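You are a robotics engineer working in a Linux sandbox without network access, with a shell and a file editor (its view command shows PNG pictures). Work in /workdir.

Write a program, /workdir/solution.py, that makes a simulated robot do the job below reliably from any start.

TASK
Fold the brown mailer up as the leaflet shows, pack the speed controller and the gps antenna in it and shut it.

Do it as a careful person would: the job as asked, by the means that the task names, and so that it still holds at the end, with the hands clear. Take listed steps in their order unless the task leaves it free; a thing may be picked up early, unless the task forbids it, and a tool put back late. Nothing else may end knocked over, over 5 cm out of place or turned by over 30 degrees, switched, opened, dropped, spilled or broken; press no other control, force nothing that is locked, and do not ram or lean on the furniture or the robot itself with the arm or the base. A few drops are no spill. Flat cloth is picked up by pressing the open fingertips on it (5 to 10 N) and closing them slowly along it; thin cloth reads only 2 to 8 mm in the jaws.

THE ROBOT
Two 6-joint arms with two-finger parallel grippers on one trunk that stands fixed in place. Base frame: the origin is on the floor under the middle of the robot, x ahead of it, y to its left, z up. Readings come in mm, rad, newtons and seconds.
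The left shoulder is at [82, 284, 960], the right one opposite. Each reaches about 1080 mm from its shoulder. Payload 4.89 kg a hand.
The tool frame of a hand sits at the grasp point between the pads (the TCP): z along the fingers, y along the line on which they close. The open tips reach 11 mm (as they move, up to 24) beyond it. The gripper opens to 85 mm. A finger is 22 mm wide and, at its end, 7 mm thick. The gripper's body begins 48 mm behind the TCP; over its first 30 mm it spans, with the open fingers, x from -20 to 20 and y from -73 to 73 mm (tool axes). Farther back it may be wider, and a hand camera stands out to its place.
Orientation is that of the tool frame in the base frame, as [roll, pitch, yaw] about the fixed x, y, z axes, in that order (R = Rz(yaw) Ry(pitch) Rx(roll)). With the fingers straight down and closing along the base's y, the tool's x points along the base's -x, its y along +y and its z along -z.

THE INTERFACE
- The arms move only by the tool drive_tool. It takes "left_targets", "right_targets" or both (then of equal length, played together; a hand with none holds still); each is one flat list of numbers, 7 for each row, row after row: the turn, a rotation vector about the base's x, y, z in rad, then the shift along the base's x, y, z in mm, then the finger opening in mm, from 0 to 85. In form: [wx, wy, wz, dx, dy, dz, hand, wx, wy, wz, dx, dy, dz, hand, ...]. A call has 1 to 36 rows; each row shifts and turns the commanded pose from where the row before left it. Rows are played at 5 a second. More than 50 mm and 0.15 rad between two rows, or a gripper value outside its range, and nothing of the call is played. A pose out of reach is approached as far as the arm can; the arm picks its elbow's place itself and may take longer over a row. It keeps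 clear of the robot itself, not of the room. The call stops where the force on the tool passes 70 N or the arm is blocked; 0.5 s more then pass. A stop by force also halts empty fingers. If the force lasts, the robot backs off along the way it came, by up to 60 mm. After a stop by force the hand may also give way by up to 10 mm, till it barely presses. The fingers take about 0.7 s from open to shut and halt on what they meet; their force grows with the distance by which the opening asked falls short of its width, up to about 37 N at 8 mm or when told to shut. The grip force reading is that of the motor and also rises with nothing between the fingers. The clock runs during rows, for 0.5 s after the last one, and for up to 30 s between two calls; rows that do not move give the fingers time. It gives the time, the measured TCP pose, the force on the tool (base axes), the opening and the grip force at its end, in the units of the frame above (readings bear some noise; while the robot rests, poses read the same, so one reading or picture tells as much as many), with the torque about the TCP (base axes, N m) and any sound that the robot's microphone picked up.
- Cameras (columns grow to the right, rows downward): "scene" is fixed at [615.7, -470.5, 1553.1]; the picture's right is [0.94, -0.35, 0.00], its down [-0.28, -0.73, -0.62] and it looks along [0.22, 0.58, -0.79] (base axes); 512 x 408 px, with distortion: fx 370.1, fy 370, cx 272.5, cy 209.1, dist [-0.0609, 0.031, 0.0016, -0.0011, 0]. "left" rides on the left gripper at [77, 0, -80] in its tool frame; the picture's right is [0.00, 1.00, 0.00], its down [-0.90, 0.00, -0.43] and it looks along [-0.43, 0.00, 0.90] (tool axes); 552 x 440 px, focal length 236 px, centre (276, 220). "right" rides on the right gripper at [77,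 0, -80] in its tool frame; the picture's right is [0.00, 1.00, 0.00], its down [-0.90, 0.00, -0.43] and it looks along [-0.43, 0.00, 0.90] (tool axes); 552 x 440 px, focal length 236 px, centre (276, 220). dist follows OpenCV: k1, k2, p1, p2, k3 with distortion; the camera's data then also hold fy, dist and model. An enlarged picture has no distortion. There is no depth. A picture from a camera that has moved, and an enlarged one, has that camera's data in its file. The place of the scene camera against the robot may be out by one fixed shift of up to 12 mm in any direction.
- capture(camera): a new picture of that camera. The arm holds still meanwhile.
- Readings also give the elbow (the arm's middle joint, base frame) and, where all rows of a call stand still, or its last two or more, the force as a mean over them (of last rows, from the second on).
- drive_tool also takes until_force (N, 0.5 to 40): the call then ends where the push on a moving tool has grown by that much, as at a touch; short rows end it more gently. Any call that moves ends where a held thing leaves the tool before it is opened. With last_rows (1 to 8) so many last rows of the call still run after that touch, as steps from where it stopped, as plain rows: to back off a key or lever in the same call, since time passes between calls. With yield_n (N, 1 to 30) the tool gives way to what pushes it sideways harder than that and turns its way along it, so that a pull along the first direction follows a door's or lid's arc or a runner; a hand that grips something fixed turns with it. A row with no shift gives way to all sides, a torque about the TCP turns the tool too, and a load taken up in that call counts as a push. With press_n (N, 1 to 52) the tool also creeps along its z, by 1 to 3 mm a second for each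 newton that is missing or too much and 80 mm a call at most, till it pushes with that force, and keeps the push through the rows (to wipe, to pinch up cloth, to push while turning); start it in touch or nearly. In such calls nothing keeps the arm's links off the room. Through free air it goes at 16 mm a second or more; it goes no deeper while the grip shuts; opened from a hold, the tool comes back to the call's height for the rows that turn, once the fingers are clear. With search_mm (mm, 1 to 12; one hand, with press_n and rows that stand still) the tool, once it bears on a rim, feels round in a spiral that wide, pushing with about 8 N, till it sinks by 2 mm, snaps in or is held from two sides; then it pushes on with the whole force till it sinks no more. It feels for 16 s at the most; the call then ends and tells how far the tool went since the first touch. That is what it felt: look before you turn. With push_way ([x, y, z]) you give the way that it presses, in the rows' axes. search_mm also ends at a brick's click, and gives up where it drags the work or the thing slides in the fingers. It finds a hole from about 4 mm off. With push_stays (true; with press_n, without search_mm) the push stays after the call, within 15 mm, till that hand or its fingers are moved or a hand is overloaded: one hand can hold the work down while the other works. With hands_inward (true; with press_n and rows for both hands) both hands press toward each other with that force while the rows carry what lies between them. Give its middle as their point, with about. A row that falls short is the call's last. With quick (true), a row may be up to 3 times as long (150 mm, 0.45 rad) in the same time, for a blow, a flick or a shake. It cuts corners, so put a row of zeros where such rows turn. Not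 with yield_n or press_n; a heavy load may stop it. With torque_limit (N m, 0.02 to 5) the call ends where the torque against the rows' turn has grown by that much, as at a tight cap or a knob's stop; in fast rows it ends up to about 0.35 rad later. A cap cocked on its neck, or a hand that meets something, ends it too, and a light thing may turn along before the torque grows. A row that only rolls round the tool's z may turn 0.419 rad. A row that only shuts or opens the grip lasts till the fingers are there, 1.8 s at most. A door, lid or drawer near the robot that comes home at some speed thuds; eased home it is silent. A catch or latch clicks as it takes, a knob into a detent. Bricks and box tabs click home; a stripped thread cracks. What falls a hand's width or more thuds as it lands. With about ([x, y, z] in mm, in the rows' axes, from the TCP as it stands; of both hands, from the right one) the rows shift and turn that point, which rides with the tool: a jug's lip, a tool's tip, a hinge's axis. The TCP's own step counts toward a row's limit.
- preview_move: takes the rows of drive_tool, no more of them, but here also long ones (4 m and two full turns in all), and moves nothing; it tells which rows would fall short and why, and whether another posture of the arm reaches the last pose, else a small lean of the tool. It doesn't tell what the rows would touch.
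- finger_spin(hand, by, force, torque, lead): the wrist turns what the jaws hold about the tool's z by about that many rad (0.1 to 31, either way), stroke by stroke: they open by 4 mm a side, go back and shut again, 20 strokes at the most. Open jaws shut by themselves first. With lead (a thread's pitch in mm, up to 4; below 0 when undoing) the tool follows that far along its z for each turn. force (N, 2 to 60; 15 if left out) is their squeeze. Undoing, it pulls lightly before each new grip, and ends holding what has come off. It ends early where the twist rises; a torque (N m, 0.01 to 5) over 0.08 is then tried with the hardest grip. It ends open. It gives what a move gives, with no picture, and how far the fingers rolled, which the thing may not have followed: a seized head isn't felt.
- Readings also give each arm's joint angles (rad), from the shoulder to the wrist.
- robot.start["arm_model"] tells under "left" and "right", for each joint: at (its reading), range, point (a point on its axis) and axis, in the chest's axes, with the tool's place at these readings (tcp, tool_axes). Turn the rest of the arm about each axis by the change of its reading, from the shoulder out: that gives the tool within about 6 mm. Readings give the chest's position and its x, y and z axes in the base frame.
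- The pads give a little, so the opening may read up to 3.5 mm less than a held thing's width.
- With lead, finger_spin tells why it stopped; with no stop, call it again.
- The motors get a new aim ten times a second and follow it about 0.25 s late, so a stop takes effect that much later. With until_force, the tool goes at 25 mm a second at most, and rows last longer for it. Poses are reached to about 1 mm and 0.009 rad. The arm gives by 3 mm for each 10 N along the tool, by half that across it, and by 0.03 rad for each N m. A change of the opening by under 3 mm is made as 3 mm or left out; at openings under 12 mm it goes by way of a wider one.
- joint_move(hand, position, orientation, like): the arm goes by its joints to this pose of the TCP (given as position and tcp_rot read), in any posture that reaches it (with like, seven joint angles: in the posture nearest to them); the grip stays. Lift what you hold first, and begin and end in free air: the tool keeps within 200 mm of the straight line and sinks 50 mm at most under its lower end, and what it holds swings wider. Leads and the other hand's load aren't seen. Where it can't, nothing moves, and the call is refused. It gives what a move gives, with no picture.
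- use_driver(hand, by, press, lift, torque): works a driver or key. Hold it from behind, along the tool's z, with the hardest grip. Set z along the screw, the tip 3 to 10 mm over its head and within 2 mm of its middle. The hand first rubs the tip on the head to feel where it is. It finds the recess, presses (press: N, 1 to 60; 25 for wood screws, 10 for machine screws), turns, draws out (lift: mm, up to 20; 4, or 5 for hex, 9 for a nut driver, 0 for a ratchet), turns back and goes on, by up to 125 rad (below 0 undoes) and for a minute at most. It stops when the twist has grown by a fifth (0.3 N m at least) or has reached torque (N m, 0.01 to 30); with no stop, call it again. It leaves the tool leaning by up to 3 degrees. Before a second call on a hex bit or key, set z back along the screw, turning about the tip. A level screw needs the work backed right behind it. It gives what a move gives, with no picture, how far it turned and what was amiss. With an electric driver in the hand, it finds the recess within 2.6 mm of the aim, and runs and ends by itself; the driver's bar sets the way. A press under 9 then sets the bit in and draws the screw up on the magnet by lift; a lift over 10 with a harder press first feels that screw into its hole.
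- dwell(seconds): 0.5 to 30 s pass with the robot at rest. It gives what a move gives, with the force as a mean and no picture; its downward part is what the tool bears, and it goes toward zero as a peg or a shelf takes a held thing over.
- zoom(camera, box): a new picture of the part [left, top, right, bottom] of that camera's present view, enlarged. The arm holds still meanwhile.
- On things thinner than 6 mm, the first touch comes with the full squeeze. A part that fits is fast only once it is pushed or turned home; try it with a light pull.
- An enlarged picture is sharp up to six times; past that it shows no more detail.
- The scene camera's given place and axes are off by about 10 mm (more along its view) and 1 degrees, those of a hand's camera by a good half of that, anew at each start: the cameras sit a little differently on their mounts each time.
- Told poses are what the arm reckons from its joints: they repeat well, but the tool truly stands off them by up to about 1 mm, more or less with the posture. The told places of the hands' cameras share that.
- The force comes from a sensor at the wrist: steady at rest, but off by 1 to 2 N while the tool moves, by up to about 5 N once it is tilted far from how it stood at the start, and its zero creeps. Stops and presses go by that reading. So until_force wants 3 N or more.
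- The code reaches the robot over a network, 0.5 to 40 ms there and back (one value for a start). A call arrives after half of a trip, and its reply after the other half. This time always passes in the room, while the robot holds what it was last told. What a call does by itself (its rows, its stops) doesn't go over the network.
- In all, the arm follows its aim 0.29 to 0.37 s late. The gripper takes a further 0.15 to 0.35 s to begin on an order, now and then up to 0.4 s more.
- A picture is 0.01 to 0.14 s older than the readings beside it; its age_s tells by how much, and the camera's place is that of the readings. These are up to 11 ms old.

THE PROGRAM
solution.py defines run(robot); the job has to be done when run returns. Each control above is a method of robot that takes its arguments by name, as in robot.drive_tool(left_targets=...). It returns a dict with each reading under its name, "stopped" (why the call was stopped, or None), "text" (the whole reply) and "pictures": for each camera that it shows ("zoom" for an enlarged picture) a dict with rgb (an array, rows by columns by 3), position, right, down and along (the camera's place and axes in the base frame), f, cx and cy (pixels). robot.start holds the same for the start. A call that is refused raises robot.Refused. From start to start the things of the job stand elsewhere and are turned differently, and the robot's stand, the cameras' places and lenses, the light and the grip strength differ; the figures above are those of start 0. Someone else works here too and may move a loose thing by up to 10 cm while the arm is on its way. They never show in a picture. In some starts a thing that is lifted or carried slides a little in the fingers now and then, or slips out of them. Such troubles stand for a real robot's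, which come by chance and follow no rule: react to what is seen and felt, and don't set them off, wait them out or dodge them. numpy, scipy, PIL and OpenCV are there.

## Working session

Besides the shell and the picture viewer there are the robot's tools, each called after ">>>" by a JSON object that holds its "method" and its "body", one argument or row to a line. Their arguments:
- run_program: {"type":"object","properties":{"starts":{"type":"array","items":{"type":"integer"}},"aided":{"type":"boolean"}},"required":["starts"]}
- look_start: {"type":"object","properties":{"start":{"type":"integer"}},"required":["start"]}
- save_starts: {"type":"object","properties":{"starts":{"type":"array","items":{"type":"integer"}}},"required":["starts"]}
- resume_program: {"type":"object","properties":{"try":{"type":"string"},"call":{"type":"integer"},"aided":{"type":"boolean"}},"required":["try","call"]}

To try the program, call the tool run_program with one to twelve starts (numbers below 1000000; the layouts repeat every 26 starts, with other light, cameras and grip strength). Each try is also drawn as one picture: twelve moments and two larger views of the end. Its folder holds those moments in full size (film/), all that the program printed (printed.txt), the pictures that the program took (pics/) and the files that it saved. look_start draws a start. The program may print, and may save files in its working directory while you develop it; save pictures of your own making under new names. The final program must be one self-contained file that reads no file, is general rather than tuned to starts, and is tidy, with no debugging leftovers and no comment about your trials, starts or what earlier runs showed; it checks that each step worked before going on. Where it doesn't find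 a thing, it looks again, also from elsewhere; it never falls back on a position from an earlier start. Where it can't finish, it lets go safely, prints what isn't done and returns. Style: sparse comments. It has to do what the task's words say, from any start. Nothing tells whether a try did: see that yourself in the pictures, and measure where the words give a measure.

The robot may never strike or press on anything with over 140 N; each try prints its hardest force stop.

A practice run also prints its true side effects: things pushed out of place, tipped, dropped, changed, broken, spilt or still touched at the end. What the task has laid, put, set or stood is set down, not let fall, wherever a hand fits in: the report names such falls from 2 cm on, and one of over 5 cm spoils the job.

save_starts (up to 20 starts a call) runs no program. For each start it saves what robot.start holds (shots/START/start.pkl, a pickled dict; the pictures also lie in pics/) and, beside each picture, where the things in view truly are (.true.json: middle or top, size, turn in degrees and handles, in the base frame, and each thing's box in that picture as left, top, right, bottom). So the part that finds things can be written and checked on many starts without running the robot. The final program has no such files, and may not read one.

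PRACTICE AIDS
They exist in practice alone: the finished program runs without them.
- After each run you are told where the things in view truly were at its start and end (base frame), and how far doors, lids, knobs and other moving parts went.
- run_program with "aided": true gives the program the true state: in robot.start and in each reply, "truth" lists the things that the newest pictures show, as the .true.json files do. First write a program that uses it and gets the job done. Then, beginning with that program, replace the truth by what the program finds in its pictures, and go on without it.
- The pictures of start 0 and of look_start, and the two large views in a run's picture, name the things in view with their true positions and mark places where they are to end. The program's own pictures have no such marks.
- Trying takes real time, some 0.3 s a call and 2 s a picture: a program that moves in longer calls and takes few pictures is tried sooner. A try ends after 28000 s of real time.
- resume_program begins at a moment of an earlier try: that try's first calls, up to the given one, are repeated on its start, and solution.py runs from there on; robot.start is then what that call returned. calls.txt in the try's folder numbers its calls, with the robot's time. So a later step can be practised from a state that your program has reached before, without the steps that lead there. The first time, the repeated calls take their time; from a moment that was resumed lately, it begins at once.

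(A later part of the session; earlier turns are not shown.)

```bash
cd /workdir && cat src/a_base.py && cat src/b_see.py
```

```text
"""Folds the mailer, packs the speed controller and the GPS antenna in it and shuts it.

Mailer frame: origin under the middle of the bottom panel, y toward the lid, z up; mm and degrees.
A pose is (TCP position, tool axes, finger opening); a frame is (origin, axes).
"""
import cv2
import numpy as np
from scipy.optimize import least_squares
from scipy.spatial.transform import Rotation

TABLE = 740.0
HANDS = {'left': 1, 'right': -1}
DOWN = np.diag([-1.0, 1.0, -1.0])
X, Y, Z = np.eye(3)


class Failed(Exception):
    pass


def vec(*v):
    return np.array(v, float)


def sin(deg):
    return np.sin(np.radians(deg))


def cos(deg):
    return np.cos(np.radians(deg))


def wrap(deg):
    return (deg + 180) % 360 - 180


def rot(axis, deg):
    return Rotation.from_rotvec(np.radians(deg) * np.asarray(axis, float)).as_matrix()


def heading(v):
    return np.degrees(np.arctan2(v[1], v[0]))


def flat(x, y, yaw):
    return vec(x, y, TABLE), rot(Z, yaw)


def place(frame, pose):
    return (frame[0] + frame[1] @ pose[0], frame[1] @ pose[1], *pose[2:])


def relative(frame, pose):
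    return (frame[1].T @ (pose[0] - frame[0]), frame[1].T @ pose[1], *pose[2:])


def shifted(pose, by):
    return (pose[0] + np.asarray(by, float), *pose[1:])


def swung(pose, point, axis, deg):
    turn = rot(axis, deg)
    return (point + turn @ (pose[0] - point), turn @ pose[1], *pose[2:])


# ---------------------------------------------------------------- the mailer's shape

CARD = 3.0
FRONT = vec(0, -51.5, 1.5)
BACK = vec(0, 51.5, 1.5)
MIDDLE = vec(0, 50, 0)


def make_panels():
    """name: (parent, point on the crease, its axis, outline in the flat blank)"""
    def both(half):
        return half + [(-x, y) for x, y in half[::-1]]

    panels = {
        'bottom': (None, None, None, both([(83.3, -51.5), (83.3, 51.5)])),
        'front': ('bottom', FRONT, -X, both([(80, -51.5), (80, -109.5)])),
        'back': ('bottom', BACK, X, both([(80, 51.5), (80, 110.4)])),
        'lid': ('back', vec(0, 110.4, 1.5), X, both([(72, 110.4), (72, 210.2)])),
        'tuck': ('lid', vec(0, 210.2, 1.5), X, both([(67, 210.2), (67, 244), (61.5, 254.5), (50, 260.7)]))}
    ear = [(80, 54.5), (122, 54.5), (126, 58), (126, 92), (102, 106.3), (80, 107.4)]
    wing = [(72, 111), (80, 113), (97, 123), (110, 137), (121, 154), (121, 184.5), (72, 201.5)]
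    for s in (1, -1):
        for name, parent, crease, outline in (
                ('front ear', 'front', 80, [(x, -y) for x, y in ear]),
                ('back ear', 'back', 80, ear),
                ('outer', 'bottom', 83.3, [(83.3, -52), (142.3, -52), (142.3, 52), (83.3, 52)]),
                ('top', ('outer', s), 142.3, [(142.3, -48), (149, -48), (149, 48), (142.3, 48)]),
                ('inner', ('top', s), 149, [(149, -48), (204.6, -45), (204.6, 45), (149, 48)]),
                ('wing', 'lid', 72, wing)):
            panels[name, s] = (parent, vec(s * crease, 0, 1.5), -s * Y, [(s * x, y) for x, y in outline])
    return panels


PANELS = make_panels()


def slabs(folds):
    """Corners of every panel, lower face then upper face, in the mailer frame."""
    frames, out = {None: (np.zeros(3), np.eye(3))}, {}
    for name, (parent, point, axis, outline) in PANELS.items():
        frame = frames[None]
        if parent:
            frame = place(frames[parent], swung(frame, point, axis, folds.get(name, 0)))
        frames[name] = frame
        out[name] = np.array([(x, y, z) for z in (0, CARD) for x, y in outline]) @ frame[1].T + frame[0]
    return out


# ---------------------------------------------------------------- seeing

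def sample(image, uv):
    uv = np.asarray(uv, np.float32)
    grid = uv.reshape(len(uv), -1, 2)
    return cv2.remap(image, grid[..., 0], grid[..., 1], cv2.INTER_LINEAR).reshape(uv.shape[:-1] + image.shape[2:])


class View:
    """A hand camera's picture. card is +1 on card, -1 on anything else and 0 where it can't be told."""

    def __init__(self, picture, hand, mount):
        self.hand, self.mount = hand, mount
        self.origin = np.array(picture['position'], float)
        self.axes = np.column_stack([picture[k] for k in ('right', 'down', 'along')]).astype(float)
        self.focal, self.centre = picture['f'], vec(picture['cx'], picture['cy'])
        rgb = cv2.GaussianBlur(np.asarray(picture['rgb'], np.float32), (0, 0), 0.6) + 1
        light = rgb.mean(2)
        pale = rgb[light > np.percentile(light, 55)]
        for _ in range(3):
            white = np.median(pale, 0)
            tint = pale / white
            pale = pale[np.ptp(tint, axis=1) <= np.percentile(np.ptp(tint, axis=1), 70)]
        self.rgb = rgb / white
        r, g, b = np.moveaxis(self.rgb, 2, 0)
        self.light = (r + g + b) / 3
        self.warm = (r - b) / (r + b + 0.04)
        self.green = (g - np.maximum(r, b)) / (g + 0.1)
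        dark = ((self.light < 0.3) & (cv2.blur(self.warm, (3, 3)) < 0.12)).astype(np.uint8)
        dark = cv2.dilate(cv2.morphologyEx(dark, cv2.MORPH_OPEN, np.ones((5, 5))), np.ones((7, 7)))
        self.card = (np.clip((self.warm - 0.14) / 0.12, -1, 1) * (1 - dark)).astype(np.float32)

    def pose(self, mount=None):
        mount = self.mount if mount is None else mount
        turn = Rotation.from_rotvec(np.radians(mount[3:])).as_matrix()
        return self.origin + self.axes @ mount[:3], self.axes @ turn

    def project(self, points, mount=None):
        origin, axes = self.pose(mount)
        q = (points - origin) @ axes
        return self.centre + self.focal * q[..., :2] / np.maximum(q[..., 2:], 5)

    def ground(self, uv, z):
        origin, axes = self.pose()
        ray = np.append((uv - self.centre) / self.focal, 1) @ axes.T
        return origin + ray * (z - origin[2]) / ray[2]

    def silhouette(self, shape, frame, scale):
        image = np.zeros([round(n * scale) for n in self.card.shape], np.uint8)
        uv = (self.project(np.vstack(shape) @ frame[1].T + frame[0]) + 0.5) * scale - 0.5
        uv = np.clip(uv * 16, -2e5, 2e5).astype(np.int32)
        for corners in np.split(uv, np.cumsum([len(s) for s in shape])[:-1]):
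            cv2.fillConvexPoly(image, cv2.convexHull(corners), 1, shift=4)
        return image

    def overlap(self, shape, frame, scale=0.25):
        if getattr(self, 'small', None) is None or self.small.shape[0] != round(len(self.card) * scale):
            self.small = cv2.resize(self.card, None, fx=scale, fy=scale, interpolation=cv2.INTER_AREA)
        return float((self.silhouette(shape, frame, scale) * self.small).sum()) / scale ** 2

    def outline(self, shape, frame, reach):
        """Model points on the silhouette, their normals, where card really ends, and whether it does."""
        points = rim_points(shape)
        uv = self.project(points @ frame[1].T + frame[0])
        keep = ((uv > 4) & (uv < vec(*self.card.shape[::-1]) - 5)).all(1)
        if keep.sum() < 5:
            return points[:0], uv[:0], uv[:0], keep[:0]
        points, uv = points[keep], uv[keep]
        mask = self.silhouette(shape, frame, 3)
        depth = sample(cv2.distanceTransform(mask, cv2.DIST_L2, 3), uv * 3 + 1)
        soft = cv2.GaussianBlur(mask.astype(np.float32), (0, 0), 4)
        normal = np.column_stack([sample(soft, uv * 3 + 1 - d) - sample(soft, uv * 3 + 1 + d) for d in np.eye(2)])
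        steep = np.linalg.norm(normal, axis=1)
        keep = (depth < 2.2) & (steep > 0.16)
        points, uv, normal = points[keep], uv[keep], normal[keep] / steep[keep, None]
        if len(points) == 0:
            return points, normal, uv, keep[:0]
        steps = np.arange(-reach - 3, reach + 3.1, 0.5)
        across = uv[:, None] + steps[:, None] * normal[:, None]
        line = sample(self.card, across)
        windows = np.lib.stride_tricks.sliding_window_view(line, 13, axis=1)
        drop = np.minimum(windows[..., :3].mean(2), -windows[..., -3:].mean(2))
        rise = np.gradient(sample(self.rgb, across)[..., 2], axis=1).clip(1e-3)
        best = np.argmax(np.minimum(drop, 0.5) + 2 * rise[:, 6:-6] - 0.01 * np.abs(steps[6:-6]), axis=1)
        rows = np.arange(len(uv))
        weight = rise ** 3 * (np.abs(steps - steps[6:-6][best, None]) < 1.6)
        offset = weight @ steps / weight.sum(1)
        found = drop[rows, best] > 0.4
        keep = found | (np.abs(line).min(1, where=np.abs(steps) > 1.6, initial=1) > 0.02)
        return points[keep], normal[keep], (uv + offset[:, None] * normal)[keep], found[keep]


def rim_points(shape):
    points = []
    for corners in shape:
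        for face in np.split(corners, 2):
            for a, b in zip(face, np.roll(face, 1, 0)):
                n = max(1, round(np.linalg.norm(b - a) / 4))
                points.append(a + np.outer((np.arange(n) + 0.5) / n, b - a))
    return np.vstack(points)


def moved(frame, step, pivot=np.zeros(3)):
    """The frame slid over the table by step[:2] and turned by step[2] about its own point pivot."""
    return shifted(swung(frame, frame[0] + frame[1] @ pivot, Z, step[2]), (step[0], step[1], 0))


def climb(views, shape, frame, stride):
    """Slides and turns the frame till its silhouette covers the most card."""
    pivot = np.vstack(shape).mean(0)
    best = sum(v.overlap(shape, frame) for v in views)
    while stride > 2:
        tries = [moved(frame, sign * stride * d, pivot) for d in np.diag([1, 1, 0.5]) for sign in (1, -1)]
        scores = [sum(v.overlap(shape, f) for v in views) for f in tries]
        if max(scores) > best:
            best, frame = max(scores), tries[int(np.argmax(scores))]
        else:
            stride /= 2
    return best, frame


def refine(views, shape, frame, mounts=None):
    """Fits the frame, and the cameras' mounts if given, to the card's edges.

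    Returns the frame and the share of the visible outline that agrees with the pictures."""
    free = list(mounts or ())
    for reach in (10, 6, 3, 2):
        seen = [(v, *v.outline(shape, frame, reach)) for v in views]
        if sum(found.sum() for *_, found in seen) < 25:
            return frame, 0.0

        def misfit(p):
            origin, axes = moved(frame, p)
            mount = {h: p[3 + 6 * i:9 + 6 * i] for i, h in enumerate(free)}
            out = [((v.project(pts[ok] @ axes.T + origin, mount.get(v.hand)) - uv[ok]) * n[ok]).sum(1)
                   for v, pts, n, uv, ok in seen]
            return np.concatenate(out + [p[:3] * 0.02] + [m / vec(8, 8, 8, 1, 1, 1) for m in mount.values()])

        start = np.concatenate([np.zeros(3)] + [mounts[h] for h in free])
        fit = least_squares(misfit, start, loss='cauchy', f_scale=reach / 4, max_nfev=15)
        frame = moved(frame, fit.x)
        for i, h in enumerate(free):
            mounts[h][:] = fit.x[3 + 6 * i:9 + 6 * i]
    return frame, float((np.abs(fit.fun[:-len(start)]) < 1.5).sum() / sum(len(found) for *_, found in seen))


def top_down(view, image, z, step):
    xs, ys = np.arange(450, 1200, step), np.arange(-640, 640, step)
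    grid = np.stack([*np.meshgrid(xs, ys, indexing='ij'), np.full((len(xs), len(ys)), z)], -1)
    return sample(image, view.project(grid)), grid


def search_blank(views):
    shape = list(slabs({}).values())
    maps = [top_down(v, v.card, TABLE + CARD, 5) for v in views]
    solid = cv2.blur(sum(m for m, _ in maps).clip(-1, 1), (33, 33))
    solid[maps[0][1][..., 0] > 1020] = -1
    centre = maps[0][1][np.unravel_index(np.argmax(solid), solid.shape)] * (1, 1, 0) + TABLE * Z
    tries = [climb(views, shape, (centre - rot(Z, yaw) @ MIDDLE, rot(Z, yaw)), 24) for yaw in range(0, 360, 20)]
    return max(tries, key=lambda t: t[0])[1]
```

```bash
cd /workdir && cat dev/lib.py && cat dev/mo.py && cat dev/b.sh dev/l.sh && cat tmp/c.py tmp/v.py
```

```text
import numpy as np, cv2, pickle
from scipy.spatial.transform import Rotation as Rot
np.set_printoptions(precision=1, suppress=True, linewidth=200)
_LOG=open('log.txt','w')
def print(*a):
    _LOG.write(' '.join(str(x) for x in a)+'\n'); _LOG.flush()
A=lambda *v: np.array(v,float)
def Rz(d): return Rot.from_euler('z',d,degrees=True).as_matrix()
def Ry(d): return Rot.from_euler('y',d,degrees=True).as_matrix()
def Rx(d): return Rot.from_euler('x',d,degrees=True).as_matrix()
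DOWN=np.diag([-1.,1,-1])
SH={'right front ear':'rfe','front wall':'FW','right outer wall':'row','right wall top':'rwt','right inner wall':'riw','left front ear':'lfe','right back ear':'rbe','left outer wall':'low','back wall':'BW','left wall top':'lwt','left inner wall':'liw','left back ear':'lbe','left lid wing':'lw','lid':'LID','right lid wing':'rw','tuck flap':'TF'}
class Bot:
    def __init__(s,robot):
        s.r=robot; s.p={}; s.R={}; s.w={}; s.n=0; s.last=robot.start; s.truth={}
        s.note(robot.start)
        for h in ('left','right'): s.sync(h); s.w[h]=min(85.,max(0.,robot.start[h+'_width']))
    def note(s,r):
        if 'left_position' in r: s.last=r
        for t in r.get('truth',[]) or []: s.truth[t['name'].replace('brown mailer ','')]=t
    def sync(s,h):
        s.p[h]=A(*s.last[h+'_position']); s.R[h]=Rot.from_euler('xyz',s.last[h+'_tcp_rot']).as_matrix()
    def call(s,name,**k):
        r=getattr(s.r,name)(**k); s.n+=1; s.note(r); return r
    def path(s,step=40,turn=0.13,**kw):
        "left=[(p,R,w),...], right=[...]"
        way={h:kw.pop(h) for h in ('left','right') if h in kw}
        n=max(len(v) for v in way.values())
        rows={h:[] for h in way}; poses={h:[] for h in way}
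        cur={h:(s.p[h],s.R[h],s.w[h]) for h in way}
        for i in range(n):
            seg={}; k=1
            for h,v in way.items():
                t=v[min(i,len(v)-1)]
                t=tuple(c if x is None else x for x,c in zip(t,cur[h]))
                d=np.asarray(t[0],float)-cur[h][0]; rv=Rot.from_matrix(t[1]@cur[h][1].T).as_rotvec()
                k=max(k,int(np.ceil(np.linalg.norm(d)/step-1e-6)),int(np.ceil(np.linalg.norm(rv)/turn-1e-6)))
                seg[h]=(d,rv,t)
            for h,(d,rv,t) in seg.items():
                for j in range(1,k+1):
                    w=cur[h][2]+(t[2]-cur[h][2])*j/k
                    rows[h].append([*(rv/k),*(d/k),w])
                    poses[h].append((cur[h][0]+d*j/k,Rot.from_rotvec(rv*j/k).as_matrix()@cur[h][1],w))
                cur[h]=(np.asarray(t[0],float),t[1],t[2])
        N=len(next(iter(rows.values())))
        for a in range(0,N,36):
            r=s.call('drive_tool',**{h+'_targets':[float(x) for row in rows[h][a:a+36] for x in row] for h in way},**kw)
            for h in way: s.p[h],s.R[h],s.w[h]=poses[h][min(N,a+36)-1]
            odd=[l for l in r['text'].split('\n') if not any(l.startswith(k) for k in ('time_s','left_','right_','chest','left joints allow','right joints allow'))]
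            odd=[l for l in odd if 'as much as was asked' not in l and 'so far' not in l]
            if odd: print('  NOTE',s.n,*odd)
            if r['stopped'] or any('reach' in l or 'short' in l for l in odd):
                for h in way: s.sync(h)
                break
        return r
    def go(s,h,p=None,R=None,w=None,**kw): return s.path(**{h:[(p,R,w)]},**kw)
    def rel(s,h,d,**kw): return s.go(h,s.p[h]+A(*d),**kw)
    def grip(s,h,w): return s.go(h,w=w)
    def loc(s,p): return p
    def rep(s,tag='',hs=('left','right')):
        L=s.last; o=f'[{s.n}] t={L["time_s"]} {tag}'
        for h in hs:
            e=Rot.from_matrix(Rot.from_euler('xyz',L[h+'_tcp_rot']).as_matrix()@s.R[h].T).as_rotvec()
            o+=f' | {h[0]} p={s.loc(A(*L[h+"_position"]))} e={A(*L[h+"_position"])-s.p[h]} {np.degrees(np.linalg.norm(e)):.1f}d F={A(*L[h+"_wrist_force"])} w={L[h+"_width"]}/{L[h+"_finger_force"]}'
        snd=[l for l in L['text'].split('\n') if 'sound' in l.lower() or 'heard' in l.lower()]
        print(o,*snd)
    def ang(s,r=None):
        r=r or s.last
        T={t['name'].replace('brown mailer ',''):t for t in r.get('truth',[]) or []}
        m=T.get('brown mailer')
        print('     ',(m['centre'],m['yaw'],m['tilt']) if m else None,' '.join(f'{SH[k]}={T[k]["now"]:.0f}' for k in SH if k in T and abs(T[k]['now'])>.5), '?'+','.join(SH[k] for k in SH if k not in T and k in s.truth and abs(s.truth[k]['now'])>2))
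    def cap(s,c='scene'):
        r=s.call('capture',camera=c); s.ang(r); return r['pictures'][c]
    def zoom(s,c,box):
        r=s.call('zoom',camera=c,box=[float(b) for b in box]); s.ang(r); return r['pictures']['zoom']
    def look(s,p,size=300,c='scene'):
        cam=s.r.start['pictures'][c] if c in s.r.start.get('pictures',{}) else s.scene
        d=A(*p)-cam['position']; z=d@cam['along']; u=cam['cx']+cam['f']*(d@cam['right'])/z; v=cam['cy']+cam['f']*(d@cam['down'])/z
        r=size/2*cam['f']/z; r=max(r,43)
        u=np.clip(u,r,512-r); v=np.clip(v,r*.8,408-r*.8)
        return s.zoom(c,[u-r,v-r*.8,u+r,v+r*.8])
    def frame(s):
        m=s.truth['brown mailer']; return A(m['centre'][0],m['centre'][1],740),Rz(m['yaw'])
    def setframe(s,c=None,M=None):
        if c is None: c,M=s.frame()
        s.c,s.M=c,M; s.loc=lambda p: s.M.T@(p-s.c)
    def P(s,tip,spin=0,lean=0,to=0,w=0,off=(0,0,0)):
        R=s.M@ori(spin,lean,to)
        return (s.c+s.M@A(*tip)-R@(A(0,0,tiplen(w))+A(*off)),R,w)
    def mv(s,h,*poses,**kw): return s.path(**{h:list(poses)},**kw)
    def tip(s,h):
        L=s.last; R=Rot.from_euler('xyz',L[h+'_tcp_rot']).as_matrix()
        return s.loc(A(*L[h+'_position'])+R[:,2]*tiplen(L[h+'_width']))
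    def say(s,tag='',hs='lr'):
        L=s.last; o=f'[{s.n}] {L["time_s"]:.0f}s {tag}'
        for h in ('left','right'):
            if h[0] in hs: o+=f' | {h[0]} tip={s.tip(h)} e={s.M.T@(A(*L[h+"_position"])-s.p[h])} F={s.M.T@A(*L[h+"_wrist_force"])} w={L[h+"_width"]}'
        print(o); s.ang()
D0=np.array([[0,-1,0],[-1,0,0],[0,0,-1.]])
def ori(spin=0,lean=0,to=0):
    a=np.radians(to)
    return Rot.from_rotvec(np.radians(lean)*A(-np.sin(a),np.cos(a),0)).as_matrix()@Rz(spin)@D0
def tiplen(w): return 11+np.sqrt(57.5**2-(37-(85.4-w)/2)**2)-44
cosd=lambda d: np.cos(np.radians(d)); sind=lambda d: np.sin(np.radians(d))
def hold(b,h,n=12,way=(0,0,-1),rows=6,stay=True):
    r=b.call('drive_tool',**{h+'_targets':[0,0,0,0,0,0,b.w[h]]*rows},press_n=n,push_way=[float(x) for x in way],push_stays=stay)
    odd=[l for l in r['text'].split('\n') if not any(l.startswith(k) for k in ('time_s','left_','right_','chest','left joints allow','right joints allow'))]
    if odd: print('  NOTE',b.n,*odd)
    b.sync(h)
def settle(b,h):
    b.sync(h)
def L(tip,spin=0,lean=0,to=0,w=0,off=(0,0,0)):
    R=ori(spin,lean,to); return (A(*tip)-R@(A(0,0,tiplen(w))+A(*off)),R,w)
def swing(pose,pt,axis,deg,up=0):
    Q=Rot.from_rotvec(np.radians(deg)*A(*axis)).as_matrix(); pt=A(*pt)
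    return (pt+Q@(pose[0]-pt)+A(0,0,up),Q@pose[1],pose[2])
def fw(s,a=90,r=22,w=0,up=0,x=42,lean=0,back=0):
    return swing(L((s*x,-51.5,1.5+r),90*s,lean,90-90*s,w,off=(0,0,back)),(0,-51.5,1.5),(-1,0,0),a-90,up)
def ear(s,f,lam,spin=0):
    "sweep of the ear on side s of wall f that leans out by lam"
    out=[]
    for phi,rho,h,az in ((-40,40,20,-10),(0,32,20,-5),(30,30,20,0),(60,30,20,5),(90,30,20,10),(115,32,19,15),(135,33,17,20),(156,33,14,25)):
        n=rho*sind(phi); x=80+rho*cosd(phi)
        y=51.5+h*sind(lam)-n*cosd(lam); z=1.5+h*cosd(lam)+n*sind(lam)
        to=-f*az
        out.append(L((s*x,f*y,max(z,13)),s*spin,45,to if s>0 else 180-to))
    p,R,w=out[0]; pre=[(p-100*R[:,2],R,w)]
    p,R,w=out[-1]; post=[(p+A(0,-f*8,0),R,w),(p+A(0,-f*8,0)-110*R[:,2],R,w)]
    return pre+out+post
def F(s,x,z,lean,w,y=0,spin=0,tilt=0):
    "pose by the inner finger's pad tip"
    return swing(L((s*x,y,z),s*spin,lean,90-90*s,w,off=(0,s*w/2,0)),(s*x,y,z),(1,0,0),tilt)
def sidewall(s,tilt=18,y=0):
    G=lambda x,z,l,w,sp:F(s,x,z,l,w,y,sp,tilt)
    up=[G(250,30,58,0,30),G(228,-20,58,0,30),G(192,-20,58,0,30)]
    up+=[G(83.3+103*cosd(a)+11*sind(a),1.5+103*sind(a)-11*cosd(a),l,0,sp) for a,l,sp in ((10,58,30),(30,55,30),(45,50,28),(60,45,25),(75,35,20),(90,25,15))]
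    over=[G(75,100,20,10,12),G(58,92,10,35,8),G(47,78,0,60,3),G(44,64,0,60,3),G(43,45,0,60,3),G(47,30,0,52,3),G(55,22,0,40,3),G(64,20,0,28,3),G(70,20,0,19,3),G(74,20,0,12,3),G(77,20,0,6,3)]
    return up,over
KB=A(0,51.5,1.5)
def fr(x,y,yaw,tilt=0,up=0):
    "frame with the back crease at x,y"
    M=Rz(yaw)@Rx(-tilt); return A(x,y,741.5+up)-M@KB,M
def put(f,q): return (f[0]+f[1]@q[0],f[1]@q[1],q[2])
KF=A(0,-51.5,1.5)
def arc(th,a,r,up=0,lean=0,w=0):
    "front wall pinch with the base raised by th about the back crease and the wall folded by a"
    return swing(fw(-1,a,r,w,lean=lean),KB,(-1,0,0),th,up)
def blend(f,g,t,dyaw):
    "frame between f and g, turning about the blank's middle"
    m=A(0,50,0); M=Rz(dyaw*t)@f[1]; p=(1-t)*(f[0]+f[1]@m)+t*(g[0]+g[1]@m)
    return p-M@m,M
def backwall(s,y=5):
    G=lambda x,z,l,w,sp,t:F(s,x,z,l,w,y,sp,t)
    p,R,w=G(180,-40,0,0,30,90)
    up=[(p+A(0,-100,0),R,w),(p,R,w)]
    up+=[G(83.3+100*cosd(a)+d*sind(a),1.5+100*sind(a)-d*cosd(a),l,0,sp,t) for a,d,l,sp,t in ((10,20,3,28,88),(25,20,8,25,82),(45,18,15,22,70),(60,16,20,20,60),(75,13,22,17,52),(90,11,20,15,45))]
    over=[G(75,100,15,10,12,38),G(58,92,8,35,8,30),G(47,78,0,60,3,25)]+[G(x,z,0,w,2,22) for x,z,w in ((44,64,60),(44,48,60),(43,32,60),(44,18,56),(50,14,46),(55,14,38),(59,15,32),(62,17,27),(65,19,23),(68,21,19),(71,23,15),(74,25,11),(77,27,6))]
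    return up,over
def wing(s,spin=30):
    out=[]
    for phi,rho,az in ((-45,42,-10),(0,34,-5),(30,32,0),(60,32,5),(90,32,10),(115,33,15),(135,34,20),(158,34,25)):
        out.append(L((s*(72+rho*cosd(phi)),51.5-rho*sind(phi),112),s*spin,45,-az if s>0 else 180+az))
    p,R,w=out[0]; pre=[(p-100*R[:,2],R,w)]
    p,R,w=out[-1]; post=[(p+A(0,-12,0),R,w),(p+A(0,-12,0)-120*R[:,2],R,w)]
    return pre+out+post
def shut(al,w=36,x=0,spin=-90):
    "jaws astride the tuck flap's crease"
    Cy,Cz=51.5-99.8*sind(al),60.4+99.8*cosd(al)
    if al>=87: return L((x,Cy-3+w/2,Cz+1.5),spin,0,0,w)
    g=max(0,180-al-111)
    ta,tg=np.tan(np.radians(al)),np.tan(np.radians(g))
    h=(w-1.5/cosd(al)-1.5/cosd(g)-np.interp(al,(68,78),(0,1.5)))/(ta+tg)
    return L((x,Cy+h*ta+1.5/cosd(al)-w/2,Cz-h),spin,0,0,w)
#!/bin/bash
cd /workdir; cat dev/lib.py "$@" > solution.py; python3 -c "import ast;ast.parse(open('solution.py').read())"
#!/bin/bash
cd /workdir; d=$(ls -dt runs/* | head -1); echo $d; f=$(find $d -name log.txt); cat $f | cut -c1-260; tail -5 $d/printed.txt; date +%H:%M:%S
import sys; sys.path.insert(0,'/workdir/dev')
import os; os.chdir('/workdir/tmp')
src=open('/workdir/dev/lib.py').read().replace('def print(','def _print(')+open('/workdir/dev/mo.py').read()
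exec(src)
from geo import clear,hand_gap,ik,render,polys,cloud,frames
LIM=np.array([[-2.967,2.967],[-1.658,1.954],[.035,2.862],[-1.152,4.764],[-2.967,2.967],[-3.054,3.054]])
def q(h,P):
    r=ik(h,P[0],P[1])
    if r is None: return 'OUT'
    j=r[0]; bad=(j<LIM[:,0]+.05)|(j>LIM[:,1]-.05)
    return str(np.degrees(j).round().astype(int))+(' LIMIT' if bad.any() else '')+' W='+str(r[1][-1].round())
def low(P):
    from geo import hand_pts
    return min((round(float(v[:,2].min()-740)),k) for k,v in hand_pts(P).items())
def arm(h,P,E=555):
    r=ik(h,P[0],P[1])
    if r is None: return -999
    p=r[1]; pts=np.vstack([np.linspace(p[2],p[3],20),np.linspace(p[3],p[4]+(p[4]-p[3])*.35,8),np.linspace(p[4],p[5],6)])
    dx=E-pts[:,0]; dz=pts[:,2]-740
    d=np.where((dx>0)&(dz>0),np.hypot(dx,dz),np.maximum(dx,dz)); return int(d.min()-45)
import sys,glob,json,pickle,time,os
os.chdir('/workdir')
exec(''.join(open(f).read() for f in ('src/a_base.py','src/b_see.py')))
np.set_printoptions(precision=1,suppress=True,linewidth=160)
from PIL import Image
def load(f,mount=None):
    c=json.load(open(f[:-4]+'.json')); c['rgb']=np.array(Image.open(f).convert('RGB'))
    v=View(c,'left' if 'left' in f.split('/')[-1] else 'right',np.zeros(6) if mount is None else mount); v.raw=c['rgb']; return v
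def show(fr): return np.r_[fr[0][:2],heading(fr[1][:,0])]
def overlay(v,shape,fr,k=2):
    im=cv2.resize(v.raw,None,fx=k,fy=k,interpolation=cv2.INTER_CUBIC)
    P,n,uv,ok=v.outline(shape,fr,2); m=v.project(P@fr[1].T+fr[0])
    for a,o in zip(m,ok): cv2.circle(im,tuple(int(x) for x in ((a+.5)*k-.5).round()),1,(0,255,0) if o else (255,0,0),-1)
    return im
def save(ims,n=2,f='tmp/m.png'):
    while len(ims)%n: ims.append(ims[0]*0)
    Image.fromarray(np.vstack([np.hstack(ims[i:i+n]) for i in range(0,len(ims),n)])).save(f)
def truth(n):
    T=json.load(open(glob.glob(f'shots/{n}/pics/*scene.true.json')[0])); T=T if isinstance(T,list) else T.get('things',T)
    return {t['name']:np.r_[(t.get('centre') or t.get('middle'))[:2],t.get('yaw',0)] for t in T if t.get('centre') or t.get('middle')}
```

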